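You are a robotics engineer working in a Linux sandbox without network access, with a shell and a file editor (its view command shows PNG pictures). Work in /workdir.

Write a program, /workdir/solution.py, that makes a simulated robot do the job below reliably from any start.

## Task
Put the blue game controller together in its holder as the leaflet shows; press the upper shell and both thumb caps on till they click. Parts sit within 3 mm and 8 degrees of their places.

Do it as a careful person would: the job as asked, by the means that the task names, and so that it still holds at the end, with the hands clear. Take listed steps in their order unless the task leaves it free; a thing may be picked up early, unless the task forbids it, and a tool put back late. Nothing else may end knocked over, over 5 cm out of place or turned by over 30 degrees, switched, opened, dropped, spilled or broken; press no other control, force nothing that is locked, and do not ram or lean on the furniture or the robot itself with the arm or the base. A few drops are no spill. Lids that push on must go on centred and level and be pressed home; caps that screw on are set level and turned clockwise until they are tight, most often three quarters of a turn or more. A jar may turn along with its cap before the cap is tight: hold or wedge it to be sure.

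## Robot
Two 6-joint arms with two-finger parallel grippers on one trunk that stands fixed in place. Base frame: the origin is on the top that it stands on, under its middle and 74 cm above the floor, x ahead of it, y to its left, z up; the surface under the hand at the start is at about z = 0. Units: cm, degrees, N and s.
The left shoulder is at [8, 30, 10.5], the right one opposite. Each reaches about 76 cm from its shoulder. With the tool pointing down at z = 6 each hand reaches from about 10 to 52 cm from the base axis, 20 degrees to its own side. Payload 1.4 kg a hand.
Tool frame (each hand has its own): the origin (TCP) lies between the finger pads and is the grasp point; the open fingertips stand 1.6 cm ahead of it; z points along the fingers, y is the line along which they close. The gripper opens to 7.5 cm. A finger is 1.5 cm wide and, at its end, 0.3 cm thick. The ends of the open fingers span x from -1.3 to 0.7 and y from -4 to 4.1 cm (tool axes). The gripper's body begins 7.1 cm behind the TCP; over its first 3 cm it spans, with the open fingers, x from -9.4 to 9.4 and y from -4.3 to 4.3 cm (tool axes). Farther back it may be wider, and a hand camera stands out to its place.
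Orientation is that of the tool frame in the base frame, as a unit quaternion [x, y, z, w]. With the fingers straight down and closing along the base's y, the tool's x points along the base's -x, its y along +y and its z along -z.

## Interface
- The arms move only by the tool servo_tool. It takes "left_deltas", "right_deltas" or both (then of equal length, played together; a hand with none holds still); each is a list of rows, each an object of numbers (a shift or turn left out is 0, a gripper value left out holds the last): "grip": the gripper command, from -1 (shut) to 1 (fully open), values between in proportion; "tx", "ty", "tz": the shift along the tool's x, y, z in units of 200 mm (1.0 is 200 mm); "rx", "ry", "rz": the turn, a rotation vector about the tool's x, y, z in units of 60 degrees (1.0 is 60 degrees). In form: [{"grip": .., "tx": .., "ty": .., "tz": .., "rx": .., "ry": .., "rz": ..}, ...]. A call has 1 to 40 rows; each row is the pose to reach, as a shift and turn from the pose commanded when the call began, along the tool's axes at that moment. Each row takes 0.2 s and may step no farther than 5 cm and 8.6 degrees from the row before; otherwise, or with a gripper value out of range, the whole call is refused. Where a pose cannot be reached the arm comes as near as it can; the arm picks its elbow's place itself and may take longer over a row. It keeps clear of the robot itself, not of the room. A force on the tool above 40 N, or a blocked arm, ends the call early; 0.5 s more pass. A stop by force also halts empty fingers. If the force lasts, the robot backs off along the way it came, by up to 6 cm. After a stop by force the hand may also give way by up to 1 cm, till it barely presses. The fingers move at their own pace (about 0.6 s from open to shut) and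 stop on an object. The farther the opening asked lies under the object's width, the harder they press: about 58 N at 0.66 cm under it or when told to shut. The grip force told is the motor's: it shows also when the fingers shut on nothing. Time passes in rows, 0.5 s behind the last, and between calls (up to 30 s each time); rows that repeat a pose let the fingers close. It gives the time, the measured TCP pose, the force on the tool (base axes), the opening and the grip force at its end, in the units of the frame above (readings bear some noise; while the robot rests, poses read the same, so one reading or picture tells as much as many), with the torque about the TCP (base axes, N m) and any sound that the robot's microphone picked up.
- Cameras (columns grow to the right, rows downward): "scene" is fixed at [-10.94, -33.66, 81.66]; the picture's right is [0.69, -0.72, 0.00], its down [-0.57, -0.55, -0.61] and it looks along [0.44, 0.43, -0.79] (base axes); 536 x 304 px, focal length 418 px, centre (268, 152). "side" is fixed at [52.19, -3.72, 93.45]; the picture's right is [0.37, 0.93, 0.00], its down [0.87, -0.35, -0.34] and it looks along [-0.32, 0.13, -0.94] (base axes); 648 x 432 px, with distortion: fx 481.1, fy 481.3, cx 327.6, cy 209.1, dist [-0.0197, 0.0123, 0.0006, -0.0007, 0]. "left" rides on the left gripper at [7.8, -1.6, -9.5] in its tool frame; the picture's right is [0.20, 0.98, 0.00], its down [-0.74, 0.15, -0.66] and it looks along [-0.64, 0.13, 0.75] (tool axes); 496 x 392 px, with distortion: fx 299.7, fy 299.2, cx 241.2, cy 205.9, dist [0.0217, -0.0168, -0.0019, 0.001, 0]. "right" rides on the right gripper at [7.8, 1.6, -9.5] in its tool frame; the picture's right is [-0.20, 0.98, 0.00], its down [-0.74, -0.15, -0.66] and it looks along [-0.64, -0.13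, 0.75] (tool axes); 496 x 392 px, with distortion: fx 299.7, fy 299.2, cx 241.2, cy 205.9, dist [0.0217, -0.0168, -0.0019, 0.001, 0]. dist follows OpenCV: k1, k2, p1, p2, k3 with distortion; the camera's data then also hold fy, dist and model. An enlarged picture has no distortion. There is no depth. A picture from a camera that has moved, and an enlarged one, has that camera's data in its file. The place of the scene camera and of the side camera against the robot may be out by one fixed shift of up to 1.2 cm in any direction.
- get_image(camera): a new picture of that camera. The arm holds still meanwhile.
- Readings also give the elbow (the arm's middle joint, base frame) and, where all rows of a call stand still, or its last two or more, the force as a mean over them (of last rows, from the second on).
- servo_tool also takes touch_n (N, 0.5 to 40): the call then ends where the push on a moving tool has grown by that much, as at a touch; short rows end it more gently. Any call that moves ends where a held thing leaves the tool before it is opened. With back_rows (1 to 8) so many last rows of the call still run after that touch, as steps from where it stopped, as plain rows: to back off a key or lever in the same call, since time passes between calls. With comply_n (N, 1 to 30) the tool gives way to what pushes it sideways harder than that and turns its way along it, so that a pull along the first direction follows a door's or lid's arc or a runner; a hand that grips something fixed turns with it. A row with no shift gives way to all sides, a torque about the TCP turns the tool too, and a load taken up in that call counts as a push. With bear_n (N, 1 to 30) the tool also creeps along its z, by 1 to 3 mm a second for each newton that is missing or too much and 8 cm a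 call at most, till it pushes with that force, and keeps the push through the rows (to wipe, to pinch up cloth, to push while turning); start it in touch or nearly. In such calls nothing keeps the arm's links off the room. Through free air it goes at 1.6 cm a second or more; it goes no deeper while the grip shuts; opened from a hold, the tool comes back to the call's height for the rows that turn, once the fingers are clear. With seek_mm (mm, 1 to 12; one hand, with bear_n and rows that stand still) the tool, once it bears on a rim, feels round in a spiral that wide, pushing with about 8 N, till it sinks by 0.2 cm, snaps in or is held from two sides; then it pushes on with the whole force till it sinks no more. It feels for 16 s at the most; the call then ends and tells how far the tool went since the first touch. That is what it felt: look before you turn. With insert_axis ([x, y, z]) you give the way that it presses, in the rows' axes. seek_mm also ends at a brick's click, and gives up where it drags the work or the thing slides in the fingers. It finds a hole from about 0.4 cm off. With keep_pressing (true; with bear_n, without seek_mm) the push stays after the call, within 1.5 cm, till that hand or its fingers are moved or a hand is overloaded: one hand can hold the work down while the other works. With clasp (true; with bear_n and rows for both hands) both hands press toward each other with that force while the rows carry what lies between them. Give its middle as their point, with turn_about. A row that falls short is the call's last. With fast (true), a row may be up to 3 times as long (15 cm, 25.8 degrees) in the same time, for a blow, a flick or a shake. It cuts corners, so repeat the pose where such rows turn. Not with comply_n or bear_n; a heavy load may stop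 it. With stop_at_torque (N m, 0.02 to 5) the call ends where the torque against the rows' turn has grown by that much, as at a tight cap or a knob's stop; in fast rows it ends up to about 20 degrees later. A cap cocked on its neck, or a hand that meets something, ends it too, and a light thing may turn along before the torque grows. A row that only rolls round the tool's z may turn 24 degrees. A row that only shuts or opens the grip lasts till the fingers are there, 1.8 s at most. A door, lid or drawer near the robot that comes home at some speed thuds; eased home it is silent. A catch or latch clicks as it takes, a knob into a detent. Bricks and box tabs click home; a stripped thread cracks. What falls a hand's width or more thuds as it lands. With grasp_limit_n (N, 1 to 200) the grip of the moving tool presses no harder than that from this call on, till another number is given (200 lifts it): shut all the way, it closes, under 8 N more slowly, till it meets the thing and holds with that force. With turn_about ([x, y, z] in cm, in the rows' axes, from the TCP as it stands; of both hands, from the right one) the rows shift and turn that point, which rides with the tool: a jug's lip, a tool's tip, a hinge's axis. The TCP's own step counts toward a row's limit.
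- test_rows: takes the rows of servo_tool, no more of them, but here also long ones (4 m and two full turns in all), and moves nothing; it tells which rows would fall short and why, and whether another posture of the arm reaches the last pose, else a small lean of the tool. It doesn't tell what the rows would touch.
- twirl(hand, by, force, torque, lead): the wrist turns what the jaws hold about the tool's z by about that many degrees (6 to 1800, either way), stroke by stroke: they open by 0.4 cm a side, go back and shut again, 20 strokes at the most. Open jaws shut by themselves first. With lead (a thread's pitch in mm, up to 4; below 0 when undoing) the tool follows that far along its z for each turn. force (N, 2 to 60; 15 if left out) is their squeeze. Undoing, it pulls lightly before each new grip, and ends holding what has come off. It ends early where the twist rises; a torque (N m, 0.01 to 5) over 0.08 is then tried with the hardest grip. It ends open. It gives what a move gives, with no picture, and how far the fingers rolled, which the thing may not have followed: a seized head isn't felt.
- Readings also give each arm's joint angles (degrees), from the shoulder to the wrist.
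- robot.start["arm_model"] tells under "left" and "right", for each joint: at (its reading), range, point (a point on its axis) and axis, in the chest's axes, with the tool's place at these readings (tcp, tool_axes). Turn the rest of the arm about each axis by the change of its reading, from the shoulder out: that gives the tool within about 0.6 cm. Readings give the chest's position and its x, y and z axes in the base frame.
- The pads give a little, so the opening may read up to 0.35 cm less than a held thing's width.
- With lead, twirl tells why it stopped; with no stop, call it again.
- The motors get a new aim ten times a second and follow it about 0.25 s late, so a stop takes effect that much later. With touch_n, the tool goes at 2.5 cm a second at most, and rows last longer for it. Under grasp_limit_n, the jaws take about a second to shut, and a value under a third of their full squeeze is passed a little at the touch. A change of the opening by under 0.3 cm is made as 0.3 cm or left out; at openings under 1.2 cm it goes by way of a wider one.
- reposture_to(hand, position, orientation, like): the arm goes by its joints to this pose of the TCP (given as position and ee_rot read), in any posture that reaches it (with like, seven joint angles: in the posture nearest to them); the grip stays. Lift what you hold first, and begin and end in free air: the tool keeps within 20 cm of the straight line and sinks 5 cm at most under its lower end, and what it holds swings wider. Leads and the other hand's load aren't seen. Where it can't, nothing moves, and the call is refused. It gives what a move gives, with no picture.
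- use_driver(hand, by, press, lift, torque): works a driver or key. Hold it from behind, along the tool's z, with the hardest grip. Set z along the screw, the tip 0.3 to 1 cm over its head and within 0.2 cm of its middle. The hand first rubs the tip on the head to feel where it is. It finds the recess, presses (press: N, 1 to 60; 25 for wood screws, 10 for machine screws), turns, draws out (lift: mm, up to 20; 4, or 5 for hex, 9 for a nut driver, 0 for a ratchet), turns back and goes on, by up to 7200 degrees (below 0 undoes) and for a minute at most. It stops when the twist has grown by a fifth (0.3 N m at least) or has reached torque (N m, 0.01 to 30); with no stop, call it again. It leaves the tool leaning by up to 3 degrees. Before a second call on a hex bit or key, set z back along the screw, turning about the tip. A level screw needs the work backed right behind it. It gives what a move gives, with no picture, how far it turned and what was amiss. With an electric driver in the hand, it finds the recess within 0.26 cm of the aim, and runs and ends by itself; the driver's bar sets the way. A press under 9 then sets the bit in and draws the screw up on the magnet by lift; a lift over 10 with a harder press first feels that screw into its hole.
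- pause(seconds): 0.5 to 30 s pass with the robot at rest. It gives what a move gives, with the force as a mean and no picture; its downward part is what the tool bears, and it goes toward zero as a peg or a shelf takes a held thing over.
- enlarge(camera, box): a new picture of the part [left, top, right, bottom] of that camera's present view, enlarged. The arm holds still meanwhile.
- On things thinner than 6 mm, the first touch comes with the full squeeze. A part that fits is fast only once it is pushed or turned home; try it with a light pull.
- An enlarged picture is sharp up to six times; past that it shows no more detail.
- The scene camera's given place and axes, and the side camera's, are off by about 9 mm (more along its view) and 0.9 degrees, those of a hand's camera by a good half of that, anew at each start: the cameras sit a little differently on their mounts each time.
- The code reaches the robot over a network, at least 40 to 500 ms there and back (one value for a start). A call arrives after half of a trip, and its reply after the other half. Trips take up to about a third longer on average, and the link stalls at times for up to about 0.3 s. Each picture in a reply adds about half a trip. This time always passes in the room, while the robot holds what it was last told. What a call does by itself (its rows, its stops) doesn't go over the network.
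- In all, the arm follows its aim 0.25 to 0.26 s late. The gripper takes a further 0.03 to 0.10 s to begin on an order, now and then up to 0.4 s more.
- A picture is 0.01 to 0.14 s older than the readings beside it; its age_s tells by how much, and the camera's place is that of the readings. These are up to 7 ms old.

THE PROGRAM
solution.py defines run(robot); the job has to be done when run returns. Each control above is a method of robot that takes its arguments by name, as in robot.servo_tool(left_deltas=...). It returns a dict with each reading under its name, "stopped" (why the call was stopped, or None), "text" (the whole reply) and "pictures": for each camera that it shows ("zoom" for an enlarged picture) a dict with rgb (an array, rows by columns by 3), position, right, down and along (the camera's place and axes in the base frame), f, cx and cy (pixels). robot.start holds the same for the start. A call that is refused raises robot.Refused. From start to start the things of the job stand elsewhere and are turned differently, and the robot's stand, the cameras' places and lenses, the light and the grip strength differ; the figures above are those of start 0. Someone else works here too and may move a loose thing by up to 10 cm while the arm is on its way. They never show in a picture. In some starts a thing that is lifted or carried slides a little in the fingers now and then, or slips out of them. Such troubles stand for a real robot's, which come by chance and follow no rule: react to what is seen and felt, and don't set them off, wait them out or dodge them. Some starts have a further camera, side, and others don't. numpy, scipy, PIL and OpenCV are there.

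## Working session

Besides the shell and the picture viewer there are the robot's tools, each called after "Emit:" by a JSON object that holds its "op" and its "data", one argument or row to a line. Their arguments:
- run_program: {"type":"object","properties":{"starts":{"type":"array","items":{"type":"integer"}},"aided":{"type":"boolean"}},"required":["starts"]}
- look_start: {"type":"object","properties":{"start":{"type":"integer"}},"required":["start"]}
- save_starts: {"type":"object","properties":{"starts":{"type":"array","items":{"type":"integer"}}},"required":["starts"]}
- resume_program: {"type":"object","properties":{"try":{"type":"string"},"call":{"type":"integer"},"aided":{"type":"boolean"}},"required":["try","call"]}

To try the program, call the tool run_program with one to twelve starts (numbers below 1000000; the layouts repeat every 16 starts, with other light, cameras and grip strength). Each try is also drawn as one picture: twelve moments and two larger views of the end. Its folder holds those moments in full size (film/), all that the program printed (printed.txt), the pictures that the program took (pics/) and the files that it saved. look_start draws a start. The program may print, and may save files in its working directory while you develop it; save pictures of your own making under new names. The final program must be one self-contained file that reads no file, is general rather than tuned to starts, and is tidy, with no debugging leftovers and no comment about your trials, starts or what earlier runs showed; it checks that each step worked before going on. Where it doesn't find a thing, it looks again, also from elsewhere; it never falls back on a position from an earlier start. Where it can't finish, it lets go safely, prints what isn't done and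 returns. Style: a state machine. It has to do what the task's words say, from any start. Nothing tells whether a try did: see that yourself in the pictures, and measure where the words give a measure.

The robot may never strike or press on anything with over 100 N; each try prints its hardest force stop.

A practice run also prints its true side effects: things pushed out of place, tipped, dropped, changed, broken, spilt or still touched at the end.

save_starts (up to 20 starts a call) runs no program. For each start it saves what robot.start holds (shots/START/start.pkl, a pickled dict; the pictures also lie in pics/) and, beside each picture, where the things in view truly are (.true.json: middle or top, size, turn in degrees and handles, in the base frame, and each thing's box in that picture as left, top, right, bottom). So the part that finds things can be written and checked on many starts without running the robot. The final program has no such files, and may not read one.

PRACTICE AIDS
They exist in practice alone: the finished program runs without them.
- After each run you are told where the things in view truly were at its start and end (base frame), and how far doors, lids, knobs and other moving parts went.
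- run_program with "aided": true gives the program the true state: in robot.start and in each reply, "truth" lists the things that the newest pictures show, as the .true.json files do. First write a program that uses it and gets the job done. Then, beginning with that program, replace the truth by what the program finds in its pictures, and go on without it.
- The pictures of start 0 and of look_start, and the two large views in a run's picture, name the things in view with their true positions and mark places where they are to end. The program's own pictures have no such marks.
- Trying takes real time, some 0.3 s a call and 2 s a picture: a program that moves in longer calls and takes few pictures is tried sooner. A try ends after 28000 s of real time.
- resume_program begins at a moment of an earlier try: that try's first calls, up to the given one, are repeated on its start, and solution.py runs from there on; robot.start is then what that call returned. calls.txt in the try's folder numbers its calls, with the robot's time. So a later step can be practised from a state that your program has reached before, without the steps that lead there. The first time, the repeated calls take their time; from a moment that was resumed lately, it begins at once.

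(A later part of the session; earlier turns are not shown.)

```bash
cd /workdir && cat src/j_job.py
```

```text
# ---------------------------------------------------------------- the state machine

class Job:
    """Each state is a method that does one step, checks it and returns the next state.

    `part` is the next one to be built in, `cover` one that has to make way first, and `grip` the
    pose of the held part in the tool's frame.  `unsettled` tells that something has gone wrong
    at the holder, so that what is built has to be looked over.  `looks` are the ones that are
    left to take in a search which is under way.
    """

    def __init__(self, robot):
        self.link = Link(robot)
        self.bench = Bench(self.link)
        self.hand, self.part = self.bench.left, self.bench.parts[0]
        self.cover = self.move = self.grip = self.looks = None
        self.placed = self.unsettled = False

    def run(self):
        state = self.find_holder
        while state is not None:
            try:
                state = state()
            except Setback as setback:
                print(f"{self.part.name}: {setback}")
                self.part.setbacks += 1
                state = self.recover if self.part.setbacks <= 20 else self.give_up

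    # ------------------------------------------------ states: finding things

    def find_holder(self):
        bench = self.bench
        for hand in (bench.left, bench.right):
            hand.calibrate()
        for _ in range(3):
            if any(bench.find_holder(camera) for camera in (*bench.cameras, bench.left, bench.right)):
                return self.take_bearings
            for hand in (bench.left, bench.right):
                hand.go(raised(hand.pose, 6))
        print("the holder isn't in sight")
        return self.give_up

    def take_bearings(self):
        """Look at the holder from above, and from now on reckon with the place that the hand sees."""
        bench, hand = self.bench, self.bench.left
        if not any(self.overlook_holder(yaw) for yaw in (0, -40, 40)):
            print("the hand camera doesn't show the holder")
            return self.give_up
        bench.put_holder(flat(*(hand.read - hand.pose)[:2, 3]) @ bench.holder)
        hand.error[:2] = 0
        hand.set_fingers(0)
        bench.find_leaflet(hand)
        return self.survey

    def survey(self):
        """Look over the whole work area, for the parts and for free room."""
        self.bench.search(self.bench.left)
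        for count, hand in enumerate(self.tour(self.bench.work_area(), 8), 1):
            self.bench.search(hand)
            if count >= 3 and not self.bench.missing():
                break
        return self.next_part

    def next_part(self):
        part = next((part for part in self.bench.parts if part.name not in self.bench.built), None)
        if part is None:
            return self.finish
        self.part, self.placed, self.looks, self.link.clicks = part, False, None, 0
        return self.plan

    def search(self):
        """Look on for the part; if it doesn't show, clear away what may cover it."""
        bench, part = self.bench, self.part
        looks, self.looks = self.looks or self.looks_around(self.hand.pose[:3, 3]), None
        for _ in looks:
            if part.pose is not None:
                self.looks = looks
                return self.plan
        covers = [other for other in bench.lying() if other.broad and not other.shifted]
        self.cover = max(covers, key=lambda other: (other.pose[2, 3], -other.size[0]), default=None)
        if self.cover is None:
            part.setbacks += 5
            bench.lose(part)
            raise Setback("not found")
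        return self.plan

    def review(self):
        """See that the parts which are built in still sit in their places."""
        bench, hand = self.bench, self.bench.left
        hidden = ("battery",) if "board" in bench.built else ()
        parts = [] if "upper shell" in bench.built else bench.parts
        for part in [part for part in parts if part.name in bench.built and part.name not in hidden]:
            bench.set_built(part, False)
            self.travel(hand, self.hovering(self.easiest(part, part.holds)[1]), FULL_OPENING)
            if self.sits(part):
                bench.set_built(part, True)
            else:
                print(f"{part.name}: knocked out of its place")
                bench.lose(part)
        self.unsettled = False
        return self.next_part

    # ------------------------------------------------ states: fetching a part

    def plan(self):
        if self.cover is None or self.cover.pose is None:
            if self.part.pose is None:
                return self.search
            self.cover = self.bench.lying_on(self.part)
        part = self.cover or self.part
        if self.unsettled and not self.bench.over_holder(apply(part.pose, part.middle)):
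            return self.review
        self.choose_move(part)
        return self.approach

    def approach(self):
        """Hover over the part, and see that it still lies there and can be taken as planned."""
        bench, part, hand = self.bench, self.move.part, self.move.hand
        self.travel(hand, self.hovering(self.move.source @ self.move.grasp), self.move.opening)
        if not hand.calibrated:
            hand.calibrate()
        middle = apply(part.pose, part.middle)
        if bench.over_holder(middle):
            self.anchor_at_holder(1.5)
        fit = bench.locate(hand, hand.look(middle, norm(part.size) + 6), part, middle, 3.0)
        if not part.shown_by(fit) or bench.is_built(part, fit.pose):
            part.pose = None
            part.false_places.append(middle)
            part.failed_grasps += [self.move.source @ self.move.grasp] * part.fallen
            raise Setback(f"the {part.name} isn't where it was seen")
        self.looks = None
        self.take_note(fit)
        astray = (middle - apply(part.pose, part.middle)) * (1, 1, 0)
        if norm(astray) < 2.5 and not bench.over_holder(middle):
            hand.shift(astray / 2)
            part.pose = pose(astray / 2) @ part.pose
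        part.approaches += 1
        bench.chart(hand, hand.look())
        if bench.lying_on(part) is not None:
            self.cover = bench.lying_on(part)
            return self.plan
        self.choose_move(part)
        if not self.move.at_hand():
            return self.approach
        if not hand.reaches(self.move.source @ self.move.grasp):
            part.failed_grasps.append(self.move.source @ self.move.grasp)
            return self.plan
        return self.come_down

    def come_down(self):
        """Lower the fingers round the part in stages, with a look after each."""
        bench, hand, move, part = self.bench, self.hand, self.move, self.move.part
        part.pose = move.source
        tips = lowest_tip(part.pose @ move.grasp, move.opening)
        top = apply(part.pose, part.outline)[:, 2].max()
        for rise in (max(top + 1.5, HOVER - 1) - tips, top + 0.6 - tips, 0.1):
            self.check(hand.go(backed(part.pose @ move.grasp, rise), move.opening, pace=3.0 if rise > 1.5 else 1.0))
            middle = apply(part.pose, part.middle)
            view = hand.look(middle, norm(part.size) + 1)
            slack = bench.slack(hand, part, None if bench.lies_flat(part, part.pose) else 3)
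            fit = close_fit([view], part.mesh, part.pose, slack, bench.surroundings(hand, view, middle), 0.6)
            if fit.score < 0.25:
                part.pose = None
                raise Setback(f"the {part.name} has gone from under the hand")
            self.take_note(fit)
        self.check(hand.settle(part.pose @ move.grasp))
        return self.grasp if move.pull is None else self.rake

    def rake(self):
        """Draw the part over the table."""
        hand, move, start = self.hand, self.move, self.hand.put_right(self.hand.aim)
        hand.go(pose(move.pull) @ start, pace=0.6, gain=0.0)
        move.part.pose = pose(0.85 * (hand.pose - start)[:3, 3] * (1, 1, 0)) @ move.part.pose
        hand.go(pose(0.92 * move.pull) @ start, gain=0.0)
        self.withdraw()
        return self.plan

    def grasp(self):
        """Shut the fingers and lift the part."""
        hand, move, part = self.hand, self.move, self.move.part
        hand.set_fingers(0, grasp_limit_n=12 if part.soft else 30)
        self.grip = move.hold.squared(inv(hand.pose) @ part.pose)
        part.pose, part.approaches = None, 0
        if not (self.holding() and self.fit_held([self.view_of_held()], shift=(0.2, 0.2, 0.06))):
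            part.failed_grasps.append(move.source @ move.grasp)
            self.let_go(move.opening)
            self.bench.lose(part)
            raise Setback(f"the fingers didn't get hold of the {part.name}")
        self.check(hand.go(self.hovering(hand.pose), pace=1.5, gain=0.0))
        self.check_hold()
        return self.carry if move.spot is None else self.set_aside

    def set_aside(self):
        """Set the part down on a free spot."""
        bench, hand, move, part = self.bench, self.hand, self.move, self.move.part
        for _ in range(3):
            self.travel(hand, self.hovering(move.spot @ inv(self.grip)))
            self.check_hold()
            bench.chart(hand, hand.look(), [block(hand.pose @ self.grip, part.mesh.points.min(0), part.mesh.points.max(0))])
            if at_cells(bench.taken, apply(move.spot, part.outline)).mean() < 0.1 or not Planner(bench, part).relay([move]):
                break
        self.fit_held([self.view_of_held()])
        goal = move.spot @ inv(self.grip)
        goal = raised(goal, max(0.2 - lowest_tip(goal, 0), 0))
        self.check(hand.settle(raised(goal, 1.0), within=0.15))
        hand.go(raised(goal, -0.45), pace=0.3, gain=0.0)
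        self.check_hold()
        rotation = move.spot[:3, :3] if tilt_of(move.spot) > TIPPED else turn((0, 0, yaw_of(move.spot)))
        part.pose = flat(*self.held_middle()[:2]) @ part.resting(rotation)
        part.shifted, self.cover = True, None
        self.let_go(move.opening)
        return self.plan

    # ------------------------------------------------ states: seating a part

    def carry(self):
        self.travel(self.hand, self.hovering(self.over_seat(0)))
        self.measure(wide=True)
        return self.insert

    def insert(self):
        """Line the part up just over its seat and lower it; where it catches, try again."""
        hand, part = self.hand, self.part
        hover = part.entry + 0.3
        self.check(hand.go(self.over_seat(hover + 0.3), pace=1.0))
        for gain in (0.9, 0.7, 0.5, 0.5):
            self.check(hand.go(self.over_seat(hover), gain=gain))
            miss = self.measure()
            if gain < 0.9 and norm(miss[:2]) < 0.08 and norm(miss[3:]) < 1.0:
                break
        gain = 0.4
        for attempt in range(12):
            aside = flat(yaw=137 * attempt) @ flat(0.02 * max(attempt - 3, 0))
            hand.go(pose(aside[:3, 3]) @ self.over_seat(hover), gain=gain)
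            hand.go(pose(aside[:3, 3]) @ self.over_seat(part.home - 0.62), pace=0.4, gain=0.0)
            if self.link.clicks:
                return self.release
            miss = self.measure()
            if miss[2] < part.home and norm(miss[:2]) < 0.24:
                return self.release
            gain = np.array([0.5, 0.5, 0, 0, 0, 0.5])
        raise Setback("it doesn't go into its seat")

    def release(self):
        self.hand.go(self.over_seat(0.1), gain=0.0)
        self.let_go(self.move.hold.width + 0.6)
        self.placed, self.part.pressings = True, 0
        return self.inspect

    def inspect(self):
        """See that the part sits in its place, and that it has clicked if it should."""
        part = self.part
        clicked = bool(part.presses and self.link.clicks)
        if not self.sits(part) and not clicked:
            self.placed = False
            self.bench.lose(part)
            raise Setback("it isn't in its place")
        if clicked or not part.presses:
            self.bench.set_built(part, True)
            return self.next_part
        if part.pressings <= len(part.presses):
            return self.press
        self.placed, part.pose = False, self.seat(part)
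        raise Setback("it doesn't click")

    def press(self):
        """Press the part from above with the fingertips, harder and harder until it clicks."""
        hand, part = self.hand, self.part
        hold, touch = self.easiest(part, part.presses[part.pressings % len(part.presses)])
        part.pressings += 1
        if angle_between(hand.pose, touch) > 20:
            self.travel(hand, raised(touch, 3.0))
            self.sight_seat(part)
        hand.set_fingers(hold.width, grasp_limit_n=20)
        self.check(hand.settle(raised(touch, 0.7), pace=1.0))
        hand.go(touch, pace=0.3, gain=0.0)
        start, joints = hand.put_right(hand.aim), hand.joints
        for force in np.r_[3:30:3, 30:44]:
            if self.link.clicks or hand.go(nudged(start, hand.arm.lead(joints, (0, 0, -force))), pace=0.25, gain=0.0):
                break
        hand.go(start, pace=0.5, gain=0.0)
        hand.go(self.hovering(raised(touch, 2.0)), pace=1.0, gain=0.0)
        return self.inspect

    # ------------------------------------------------ states: setbacks and the end

    def recover(self):
        """After a setback: get the hand clear, and go on from what there is."""
        bench, hand, move = self.bench, self.hand, self.move
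        if bench.relief is None or move is None:
            return self.find_holder
        self.unsettled |= bench.over_holder(hand.pose[:3, 3], 4.0)
        if self.grip is not None and self.link.clicks and move.part.presses:
            return self.release
        if self.grip is not None:
            hand.set_fingers(0)
            if self.holding():
                hand.go(self.hovering(hand.pose), pace=1.0, gain=0.0)
                if not Planner(bench, move.part).relay([move]):
                    move.spot = move.source
                return self.set_aside
            print(f"{move.part.name}: slipped out of the fingers")
            self.grip = None
            bench.lose(move.part)
        elif move.part.pose is not None and move.at_hand():
            move.part.failed_grasps.append(move.source @ move.grasp)
        self.withdraw()
        return self.inspect if self.placed else self.plan

    def give_up(self):
        """Put down what is held, and tell what isn't done."""
        hand = self.hand
        with contextlib.suppress(Setback):
            if self.grip is not None:
                if self.holding():
                    self.travel(hand, self.hovering(self.move.source @ self.move.grasp))
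                    hand.go(self.move.source @ self.move.grasp, pace=0.5, touch_n=8)
                self.let_go(self.move.opening)
            if self.move is not None:
                self.withdraw()
        print("not done:", ", ".join(part.name for part in self.bench.parts if part.name not in self.bench.built))
        return None

    def finish(self):
        with contextlib.suppress(Setback):
            self.travel(self.hand, self.hand.home, FULL_OPENING)
        print("the controller is assembled")
        return None

    # ------------------------------------------------ moving

    @staticmethod
    def check(stopped):
        if stopped:
            raise Setback(stopped)

    def holding(self):
        width = self.move.hold.width
        return max(width - (0.9 if self.move.part.soft else 0.55), 0.15) < self.hand.opening < width + 0.65

    def check_hold(self):
        if not self.holding():
            raise Setback(f"the fingers stand {self.hand.opening:.1f} cm apart, not {self.move.hold.width:.1f}")

    def choose_move(self, part):
        part.moves += 1
        move = Planner(self.bench, part).choose(to_seat=part is self.part and not self.unsettled)
        if move is None or part.moves > 60:
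            middle = apply(part.pose, part.middle)
            self.looks = itertools.chain(self.looks_near(middle), self.looks or self.looks_around(middle))
            part.pose = self.cover = None
            raise Setback(f"no way to fetch the {part.name}")
        self.move = move

    def easiest(self, part, holds):
        """The hold that suits the arm best at a part's seat, and the tool's pose there."""
        room = self.bench.room(self.bench.left)
        options = [(hold, self.seat(part) @ hold.tool()) for hold in holds]
        return min(options, key=lambda option: room.cost(option[1], option[0].width + 1, 2.0))

    def hovering(self, tool):
        """The pose over a tool pose at which the fingers and what they hold clear all things on the table."""
        low = apply(tool, (0, 0, FINGER_TIP))[2]
        if self.grip is not None:
            low = min(low, apply(tool @ self.grip, self.move.part.outline)[:, 2].min())
        tops = [apply(part.pose, part.outline)[:, 2].max() + 1.5 for part in self.bench.lying()]
        return backed(tool, max(max(self.bench.assembly_height() + 2.0, HOVER, *tops) - low, 0.0))

    def travel(self, hand, goal, opening=None):
        """Take a hand to a pose over the table; the other one goes home first."""
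        if hand is not self.hand:
            self.travel(self.hand, self.hand.home, FULL_OPENING)
            self.hand = hand
        way = self.bench.room(hand).route(goal, opening or hand.opening)
        if way is None:
            if self.grip is None and self.move is not None:
                self.move.part.failed_grasps.append(self.move.source @ self.move.grasp)
            raise Setback("no free way")
        self.check(hand.play(way, opening) or hand.go(goal))

    def let_go(self, opening):
        self.grip = None
        self.hand.set_fingers(opening)
        self.withdraw()

    def withdraw(self):
        """Draw the fingers out along their length."""
        hand = self.hand
        if self.hovering(hand.pose)[2, 3] > hand.pose[2, 3] + 0.7:
            hand.go(backed(hand.pose, 1.5), pace=0.75, gain=0.0)
            hand.go(self.hovering(hand.pose))

    # ------------------------------------------------ looking

    def tour(self, unseen, stops):
        """Take the hands round until their cameras have had some cells in view."""
        for _ in range(stops):
            viewpoint = self.bench.viewpoint(unseen)
            if viewpoint is None:
                return
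            hand, goal, shown = viewpoint
            self.travel(hand, goal, FULL_OPENING)
            unseen &= ~shown
            yield hand

    def looks_around(self, point):
        """Look for the part in one way after the other, beginning about a point."""
        bench, part = self.bench, self.part
        on_holder = self.looks_at_holder(point)
        self.hand.set_fingers(FULL_OPENING)
        yield bench.search(self.hand)
        if bench.over_holder(point, 2.0):
            yield from on_holder
        yield from self.looks_near(point)
        yield from map(bench.search, bench.cameras)
        yield from on_holder
        yield from map(bench.search, itertools.chain(self.tour(bench.work_area(12), 12), bench.cameras))
        self.unsettled |= part.fallen

    def looks_near(self, point):
        nearby = self.bench.table & (np.linalg.norm(CELLS[..., :2] - point[:2], axis=-1) < 13)
        return map(self.bench.search, self.tour(nearby, 3))

    def looks_at_holder(self, point):
        for yaw in (0, -50) if self.part.fallen and self.unsettled else ():
            self.overlook_holder(yaw)
            yield self.bench.search_holder(self.bench.left, self.part, point)

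    def overlook_holder(self, yaw):
        """Take the left hand high over the holder, and tell whether it shows there."""
        hand = self.bench.left
        self.travel(hand, self.bench.holder @ flat(0, 0, 13, yaw - FACING_YAW) @ DOWN, FULL_OPENING)
        if not hand.calibrated:
            hand.calibrate()
        return self.anchor_at_holder(6.0)

    def anchor_at_holder(self, radius):
        fit = self.bench.sight_holder(self.hand, self.hand.look(), radius)
        if fit is not None:
            self.hand.anchor(fit, self.bench.holder)
        return fit is not None

    def take_note(self, fit):
        """Take over a close fit of the part.  If it lies on the table, that also tells the hand's error."""
        bench, hand, part, before = self.bench, self.hand, self.move.part, self.hand.pose
        low = apply(fit.pose, part.outline)[:, 2].min()
        if bench.lies_flat(part, fit.pose, max(hand.doubt[1] / 1.8, 1.0)):
            hand.anchor(fit, flat(*fit.pose[:2, 3], 0, yaw_of(fit.pose)))
            hand.shift((before - hand.pose)[:3, 3] * (1, 1, 0))
        elif (low < 0.3 or not part.broad) and not bench.over_holder(apply(fit.pose, part.middle)):
            hand.shift((0, 0, -low))
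        part.pose = hand.pose @ inv(before) @ fit.pose

    def seat(self, part):
        return self.bench.holder @ part.seat

    def sight_seat(self, part):
        """Put the hand's pose right by the things round a part's seat, and give a close view of it."""
        bench, hand = self.bench, self.hand
        hand.set_fingers(FULL_OPENING)
        views = [hand.look(), hand.look(apply(self.seat(part), part.middle), norm(part.size) + 3)]
        guides, others = bench.assembly(part.guides)
        others += hand.in_front() + [(part.mesh, self.seat(part))]
        fit = close_fit(views, guides, bench.holder, (1, 1, *hand.doubt, 3), others, 0.8)
        if fit.score > 0.3:
            hand.anchor(fit, bench.holder)
            views[1].pose = hand.pose @ hand.mount
        return views[1]

    def sits(self, part):
        """Whether the part shows in its seat; one that has yet to click may stand a little proud."""
        view, seat = self.sight_seat(part), self.seat(part)
        others = self.hand.in_front() + self.bench.assembly([])[1]
        fit = close_fit([view], part.mesh, seat, (0.2, 0.2, 0.2, 3, 3, 0.01 if part.round else 3), others)
        seen, expected = (apply(T, part.middle) for T in (fit.pose, seat))
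        miss = step_between(seat, reckoned(seen, view.pose[:3, 3], expected, (0.06, 0.06, 0.3), part.depth_doubt) @ fit.pose)
        return fit.score > 0.3 and norm(miss[:2]) < 0.22 and abs(miss[2]) < (0.5 if part.presses else 0.2) and norm(miss[3:]) < 6

    # ------------------------------------------------ the held part

    def over_seat(self, height):
        """The tool's pose at which the held part is so high over its seat."""
        return raised(self.seat(self.part), height) @ inv(self.grip)

    def held_middle(self):
        return apply(self.hand.pose @ self.grip, self.move.part.middle)

    def view_of_held(self):
        return self.hand.look(self.held_middle(), norm(self.move.part.size) + 1)

    def held_mesh(self):
        """The held part's shape: a soft one is squashed between the pads."""
        part, across = self.move.part, self.grip[1, :3]
        if not part.soft:
            return part.mesh
        squash = 1 - (self.hand.opening + 0.08) / self.move.hold.width
        return joined([(part.mesh, pose(rotation=np.eye(3) - squash * np.outer(across, across)))])

    def fit_held(self, views, others=(), shift=(0.05, 0.05, 0.2)):
        """See how the part sits in the fingers, if it shows.  `shift` is how far it may have slid since the last look."""
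        hand, part, pinch = self.hand, self.move.part, self.move.hold.pinch
        expected, mesh, others = hand.pose @ self.grip, self.held_mesh(), hand.in_front() + list(others)
        pivot, slack = apply(expected, pinch), (0.3, 0.3, 0.3, *((0.7, 0.7, 0.01) if part.round else (1, 1, 3)))
        fit = close_fit(views, mesh, expected, slack, others)
        if fit.score < 0.5:
            swung = [pose(pivot, turn(hand.pose[:3, 1] * angle)) @ pose(-pivot) @ expected for angle in range(-30, 31, 5)]
            slid = close_fit(views, mesh, best_fit(views[0], mesh, swung, 1.0, slack, others).pose, slack, others)
            if slid.score > max(fit.score + 0.08, 0.45):
                fit, shift = slid, np.maximum(shift, 0.12)
        if fit.score < 0.2:
            return None
        self.grip = inv(hand.pose) @ reckoned(apply(fit.pose, pinch), views[0].pose[:3, 3], pivot, shift, part.depth_doubt) @ fit.pose
        return fit

    def measure(self, wide=False):
        """Fit the held part and its guides in the same pictures.  Gives the step from its seat to the part."""
        bench, hand, part = self.bench, self.hand, self.part
        self.check_hold()
        views = [hand.look(), hand.look(apply(hand.pose @ self.grip, part.focus), part.field)]
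        guides, others = bench.assembly(part.guides)
        held = self.fit_held(views[::-1] if part.broad else views[1:], others + [(guides, bench.holder)])
        if held is None:
            raise Setback("it doesn't show between the fingers")
        if tilt_of(self.move.grasp @ self.grip) > 11 or held.score < 0.33:
            raise Setback("it has shifted in the fingers")
        others += hand.in_front() + [(self.held_mesh(), held.pose)]
        starts = sweep(views[0], guides, [bench.holder @ flat(yaw=yaw) for yaw in (-3, 0, 3)], 2.0, others) if wide else []
        fit = close_fit(views, guides, starts[0][1] if starts else bench.holder, (1, 1, *hand.doubt, 3), others)
        if fit.score < 0.3:
            raise Setback("the holder doesn't show as it should")
        hand.anchor(fit, bench.holder)
        return step_between(self.seat(part), hand.pose @ self.grip)


def run(robot):
    Job(robot).run()
```

```bash
cd /workdir && cat src/h_bench.py
```

```text
# ---------------------------------------------------------------- the bench and what lies on it

CELL, CLUTTER_HEIGHT = 0.5, 3.2
CELLS = np.stack(np.meshgrid(np.arange(-10, 72, CELL), np.arange(-55, 90, CELL), [0.0], indexing="ij"), -1)[:, :, 0]
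EMPTY_HOLDER = joined([(PLATE, np.eye(4)), (LOWER_SHELL, np.eye(4))])
FACING_YAW = -90.0


def at_cells(grid, points):
    index = np.round((points[..., :2] - CELLS[0, 0, :2]) / CELL).astype(int)
    return grid[tuple(np.moveaxis(np.clip(index, 0, np.array(grid.shape) - 1), -1, 0))]


def in_sight(view, cells, solids, slant):
    """Which cells a view shows, at less than `slant` degrees from straight above."""
    pixels, depth = view.project(cells)
    eye = view.pose[:3, 3]
    shown = view.holds(pixels, 4) & (depth > 1)
    shown &= np.linalg.norm(cells[..., :2] - eye[:2], axis=-1) < eye[2] * np.tan(np.radians(slant))
    for solid in solids:
        shown[shown] = ~solid.hides(eye, cells[shown], 0.4)
    return shown


class TopView:
    """A view laid out on the table's cells, with its colours told against the table's."""

    def __init__(self, view, shown):
        colours = opponent(view.sample(view.project(CELLS)[0]))
        greenest = np.quantile(colours[shown, 1], 0.6)
        table = np.median(colours[shown & (colours[..., 1] <= greenest)], axis=0)
        light, red, yellow = np.moveaxis(colours - table, -1, 0)
        self.view, self.shown = view, shown
        grey = (red > 0.08) & (yellow > -0.3)
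        self.tints = {"warm": (red > 0.25) & (yellow > 0.3), "blue": yellow < -0.3,
                      "green": (red < -0.11) & (yellow > -0.2), "light": grey & (light > 0.15),
                      "dark": grey & (light < -0.22) & (yellow < 0.2)}
        self.bare = (np.hypot(red, yellow) < 0.11) & (light < 0.3) & ~self.tints["dark"]

    def blobs(self, tint, height):
        """Middle, area and length of each patch of a tint, for things of about this height."""
        mask = ndimage.binary_closing(self.tints[tint] & self.shown, np.ones((3, 3)))
        labels, count = ndimage.label(mask, np.ones((3, 3)))
        for label in range(1, count + 1):
            cells = CELLS[labels == label]
            middle = self.view.on_plane(self.view.project(cells.mean(0))[0], height)[0]
            yield middle, len(cells) * CELL ** 2, 2 * np.linalg.norm(cells - cells.mean(0), axis=1).max()


class Clutter:
    """The cells on which something stands, as one obstacle."""

    def __init__(self, taken):
        self.distance = ndimage.distance_transform_edt(~taken) * CELL

    def gaps(self, points):
        return np.maximum(at_cells(self.distance, points), points[..., 2] - CLUTTER_HEIGHT)


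class Bench:
    """What is known about the holder, the parts and the table round them."""

    def __init__(self, link):
        self.left, self.right = Hand(link, "left"), Hand(link, "right")
        self.cameras = [Camera(link, name) for name in ("scene", "side") if name in link.start["pictures"]]
        self.parts = controller_parts()
        self.built = {"plate": (PLATE, np.eye(4)), "lower shell": (LOWER_SHELL, np.eye(4))}
        self.free, self.taken = np.zeros((2, *CELLS.shape[:2]), bool)
        self.holder = self.leaflet = self.relief = self.furniture = self.table = None

    # ------------------------------------------------ the holder

    def find_holder(self, camera):
        """Look for the lower shell on its plate."""
        view = camera.look()
        shown = in_sight(view, CELLS, [], 72) & (np.abs(CELLS[..., 0] - 30) < 25) & (np.abs(CELLS[..., 1] - 10) < 50)
        if shown.sum() < 400:
            return False
        fits = [best_fit(camera.look(middle, 28), EMPTY_HOLDER, [flat(*middle[:2], 0, FACING_YAW + yaw) for yaw in range(-30, 31, 5)],
                         3.0, (1, 1, *camera.doubt, 6), camera.in_front())
                for middle, area, _ in TopView(view, shown).blobs("blue", RIM) if area > 30]
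        best = max(fits, key=lambda fit: fit.score, default=None)
        if best is not None and best.score > 0.3:
            self.put_holder(flat(*best.pose[:2, 3], 0, yaw_of(best.pose)))
        return self.holder is not None

    def put_holder(self, T):
        self.holder, self.furniture = T, furniture(T, self.leaflet)
        local = apply(inv(T), CELLS)
        self.table = (local[..., 0] > -31.5) & (np.abs(local[..., 1] + 3) < 40)
        self.table &= np.all([solid.gaps(CELLS) > 0 for solid in self.furniture], axis=0)
        self.relief = Relief(self.assembly()[0], T)

    def find_leaflet(self, hand):
        """See how the leaflet stands behind the holder."""
        guesses = [self.holder @ flat(0, LEAFLET_SETBACK, 0, yaw) for yaw in range(-6, 7, 2)]
        fit = best_fit(hand.look(), leaflet_mesh(), guesses, 6.0, (2, 2, 0.2, 1, 1, 3), hand.in_front())
        if fit.score > 0.45 and fit.doubt[:2].max() < 0.6:
            self.leaflet = flat(*fit.pose[:2, 3], 0, yaw_of(fit.pose))
            self.put_holder(self.holder)

    def set_built(self, part, built):
        self.built.pop(part.name, None)
        if built:
            self.built[part.name] = (part.mesh, part.seat)
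        self.relief, part.pose = Relief(self.assembly()[0], self.holder), None

    def over_holder(self, point, margin=0.0):
        return bounds(PLATE, self.holder).gaps(np.r_[point[:2], -2.0]) < margin

    def assembly(self, names=None):
        """The named things in the holder as one mesh, and the others as placed meshes."""
        names = list(self.built) if names is None else names
        return (joined([self.built[name] for name in names if name in self.built]),
                [(mesh, self.holder @ T) for name, (mesh, T) in self.built.items() if name not in names])

    def assembly_height(self):
        return self.assembly()[0].points[:, 2].max()

    def sight_holder(self, camera, view, radius):
        """Fit the holder, if the view shows it."""
        corners = apply(self.holder, OUTLINE @ np.eye(2, 3))
        if in_sight(view, corners, self.blinds(camera), 66).mean() < 0.5:
            return None
        mesh, front = self.assembly()[0], camera.in_front()
        guess = sweep(view, mesh, [self.holder @ flat(yaw=yaw) for yaw in (-6, -3, 0, 3, 6)], radius, front)
        if not guess:
            return None
        fit = close_fit([view], mesh, guess[0][1], (1, 1, *camera.doubt, 4), front)
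        return fit if fit.score > 0.42 else None

    # ------------------------------------------------ the parts

    def blinds(self, camera):
        """Solids that hide the table from a camera."""
        return self.furniture + (gripper_solids(camera.pose, camera.opening) if isinstance(camera, Hand) else [])

    def surroundings(self, camera, view, point):
        """The placed meshes that a view may show round a part at a point."""
        holder = self.assembly()[0], self.holder
        if self.over_holder(point, 0.5):
            return camera.in_front() + [backdrop(view, *holder)]
        return camera.in_front() + [holder] * int(self.over_holder(point, 5.0))

    def lies_flat(self, part, T, leeway=1.0):
        on_table = T[2, 3] < 0.75 * leeway or not part.broad
        return tilt_of(T) < 5.5 * leeway and on_table and not self.over_holder(apply(T, part.middle))

    @staticmethod
    def slack(camera, part, tilt=None):
        """How far a part may seem to be off.  A small one that stands on the table tells little of the hand's tilt."""
        spin = 0.01 if part.round else 6
        if tilt is not None:
            return 1, 1, 0.1 * tilt, tilt, tilt, spin
        return 1, 1, camera.doubt[0], *(camera.doubt[1:] if part.broad else np.maximum(camera.doubt[1:] - 1.2, 0.1)), spin

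    def locate(self, camera, view, part, near, radius):
        """Fit a part within a radius of a point: upright, or else leaning on something or tipped over."""
        others, place = self.surroundings(camera, view, near), flat(*near[:2], self.relief.height(near))
        upright = best_fit(view, part.mesh, [place @ T for T in part.upright], radius, self.slack(camera, part), others)
        on_table = not self.over_holder(near)
        if on_table and (upright.likeness > 0.65 or not (part.broad or part.fallen)):
            return upright
        middle = apply(upright.pose, part.middle)
        guesses = [flat(*middle[:2], place[2, 3]) @ part.resting(upright.pose[:3, :3] @ turn((x, y, 0)))
                   for x, y in itertools.product((-14, 0, 14), repeat=2)]
        fits = [best_fit(view, part.mesh, guesses, 1.0, self.slack(camera, part, 8), others)]
        if part.fallen and part.tipped:
            fits.append(best_fit(view, part.mesh, [place @ T for T in part.tipped], radius, self.slack(camera, part, 8), others, 5))
        if part.pose is not None and not self.lies_flat(part, part.pose):
            fits.append(best_fit(view, part.mesh, [part.pose], radius / 2, self.slack(camera, part, 8), others))
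        askew = max(fits, key=lambda fit: fit.likeness)
        better = askew.likeness > upright.likeness + 0.06 * on_table and not self.lies_flat(part, askew.pose)
        return askew if better else upright

    def missing(self):
        """The parts that aren't known to lie anywhere; of two that look alike only the first."""
        unknown = [part for part in self.parts if part.name not in self.built and part.pose is None]
        return [part for k, part in enumerate(unknown) if all(part.mesh is not other.mesh for other in unknown[:k])]

    def lose(self, part):
        """Note that a part may now lie anywhere and anyhow."""
        part.pose = None
        for other in self.parts:
            other.fallen |= other.mesh is part.mesh

    def search(self, camera):
        """Look for the missing parts on the table in a camera's view."""
        view = camera.look()
        holder = self.sight_holder(camera, view, 5.0)
        if holder is not None:
            camera.anchor(holder, self.holder)
            view.pose = self.holder @ inv(holder.pose) @ view.pose
        shown = in_sight(view, CELLS, self.blinds(camera) + [bounds(PLATE, self.holder)], 66) & self.table
        if shown.sum() < 200:
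            return
        top = TopView(view, shown)
        for tint in top.tints:
            for middle, area, length in top.blobs(tint, 1.0):
                parts = [part for part in self.missing() if part.tint == tint and length < 25
                         and 1 / (1 + part.fallen) <= area / part.areas[0] and area / part.areas[1] <= 1 + part.fallen]
                known = [apply(part.pose, part.middle) for part in self.lying() if part.tint == tint]
                if parts and all(norm(point[:2] - middle[:2]) > 2.0 for point in known):
                    size = max(norm(part.size) for part in parts)
                    self.identify(camera, parts, middle, 1.0 + max(size / 8, (length - size) / 2))
        self.chart(camera, view)

    def search_holder(self, camera, part, first):
        """Look over the holder bit by bit for a part that has fallen on it, beginning near a point."""
        span = 4.0 if part.broad else 2.5
        spots = apply(self.holder, [(x, y, 1.5) for x in np.linspace(span - 10, 10 - span, round(10 / span))
                                    for y in np.linspace(span - 6.5, 6.5 - span, round(6.5 / span))])
        fits = []
        for spot in sorted(spots, key=lambda spot: norm(spot - first)):
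            fit = self.locate(camera, camera.look(spot, norm(part.size) + 2 * span), part, spot, span)
            if part.shown_by(fit) and not self.is_built(part, fit.pose):
                fits.append(fit)
                if fit.likeness > 0.62:
                    break
        if fits:
            self.found(part, max(fits, key=lambda fit: fit.likeness).pose)

    def found(self, part, T):
        """Note where a part lies.  Seen from afar, it may seem to float or to be sunk in the table."""
        low = apply(T, part.outline)[:, 2].min()
        part.pose = flat(*T[:2, 3], 0, yaw_of(T)) if self.lies_flat(part, T) else raised(T, max(-low, 0.0))

    def is_built(self, part, T):
        """Whether what has been taken for a part is really a like one in its seat."""
        return any(other.name in self.built and other.tint == part.tint
                   and norm((apply(self.holder @ other.seat, other.middle) - apply(T, part.middle))[:2]) < 1.2
                   for other in self.parts)

    def identify(self, camera, parts, middle, radius):
        """Take a closer look at a blob that may be one of some parts."""
        view = camera.look(middle, max(norm(part.size) for part in parts) + 2 * radius)
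        rivals = [part for part in self.parts if part.tint == parts[0].tint and part.name not in self.built
                  and (part in parts or norm(part.size - parts[0].size) < 0.1 and part.mesh is not parts[0].mesh)]
        fit, part = max(((self.locate(camera, view, part, middle, radius), part) for part in rivals),
                        key=lambda pair: pair[0].likeness)
        if part in parts and part.shown_by(fit):
            self.found(part, fit.pose)

    def lying_on(self, part):
        """A part that lies on top of this one, if any."""
        points = apply(part.pose, part.outline)
        return next((other for other in self.lying(part)
                     if apply(other.pose, other.outline)[:, 2].mean() > points[:, 2].mean() + 0.5
                     and (bounds(other.mesh, other.pose).gaps(points) < -0.4).mean() > 0.08), None)

    def lying(self, but=None):
        return [part for part in self.parts if part.pose is not None and part is not but]

    # ------------------------------------------------ room on the table

    def things(self, but=None):
        """Solids round the holder and the parts."""
        return ([bounds(PLATE, self.holder), bounds(self.assembly(list(self.built)[1:])[0], self.holder)]
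                + [bounds(part.mesh, part.pose) for part in self.lying(but)])

    def chart(self, camera, view, held=()):
        """Note which cells a hand's view shows bare and which taken by things that aren't known."""
        shown = in_sight(view, CELLS, self.blinds(camera) + self.things() + list(held), 58) & self.table
        if isinstance(camera, Hand) and shown.sum() > 200:
            bare = ndimage.binary_closing(TopView(view, shown).bare | ~shown, border_value=1)
            self.free[shown], self.taken[shown] = bare[shown], ~bare[shown]

    def covered_by(self, part):
        return np.zeros_like(self.free) if part.pose is None else bounds(part.mesh, part.pose).gaps(CELLS) < 1.2

    def room(self, hand, part=None):
        """The obstacles for a hand: the fixed ones, and the loose ones too if it is to handle a part."""
        loose = []
        if part is not None:
            loose = self.things(part)[2:] + [self.relief, Clutter(self.taken & ~self.covered_by(part) | ~self.table)]
        return Room(hand, self.right if hand is self.left else self.left, self.furniture, loose)

    def elbow_room(self, part, free, own_place):
        """For each cell, the distance to the nearest one that isn't free for the part."""
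        free = np.where(self.covered_by(part), own_place, free) & self.table
        free &= np.all([thing.gaps(CELLS) > 0 for thing in self.things(part)], axis=0)
        return ndimage.distance_transform_edt(ndimage.binary_closing(free)) * CELL

    def viewpoint(self, unseen):
        """The hand and pose that show the most of the unseen cells, and all the cells that they show."""
        cells, options = CELLS[unseen][::8], []
        for hand in (self.left, self.right):
            room = self.room(hand)
            for (radius, height, pitch), bearing, roll in itertools.product(
                    ((14, 12, 5), (24, 12, 0), (34, 12, 0), (44, 12, 0), (24, 20, 18), (34, 20, 18)),
                    range(-80, 81, 16), (-105, -70, -35, 0, 35, 70, 105)):
                T = room.waypoint(radius, bearing, 0, height) @ pose(rotation=turn((0, -pitch, 0)) @ turn((0, 0, roll)))
                T = T @ pose(rotation=turn((0, 15 * (abs(roll) > 60), 0)))
                options.append((self.shows(hand, T, cells).sum() * (1.0 if hand is self.left else 0.6), hand, T, room))
        for gain, hand, T, room in sorted(options, key=lambda option: -option[0]):
            if gain > 12 and room.cost(T, FULL_OPENING, 0.0) < 5 and room.route(T, FULL_OPENING):
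                return hand, T, self.shows(hand, T, CELLS)
        return None

    def shows(self, hand, T, cells):
        hand.lens.pose = T @ hand.mount
        blinds = self.furniture[:2] + [bounds(LOWER_SHELL, raised(self.holder, 1.0))] + gripper_solids(T, FULL_OPENING)
        return in_sight(hand.lens, cells, blinds, 55)

    def work_area(self, extra=0.0):
        """The cells within reach on which parts may lie: in front of the robot, from the side wall to the next station."""
        reach = np.min([np.linalg.norm(CELLS[..., :2] - hand.arm.base, axis=-1) for hand in (self.left, self.right)], 0)
        station = (apply(inv(self.holder), CELLS)[..., 0] < 40 + extra) & (CELLS[..., 0] > 8 - extra)
        return self.table & station & (reach > 7) & (reach < 60)
```

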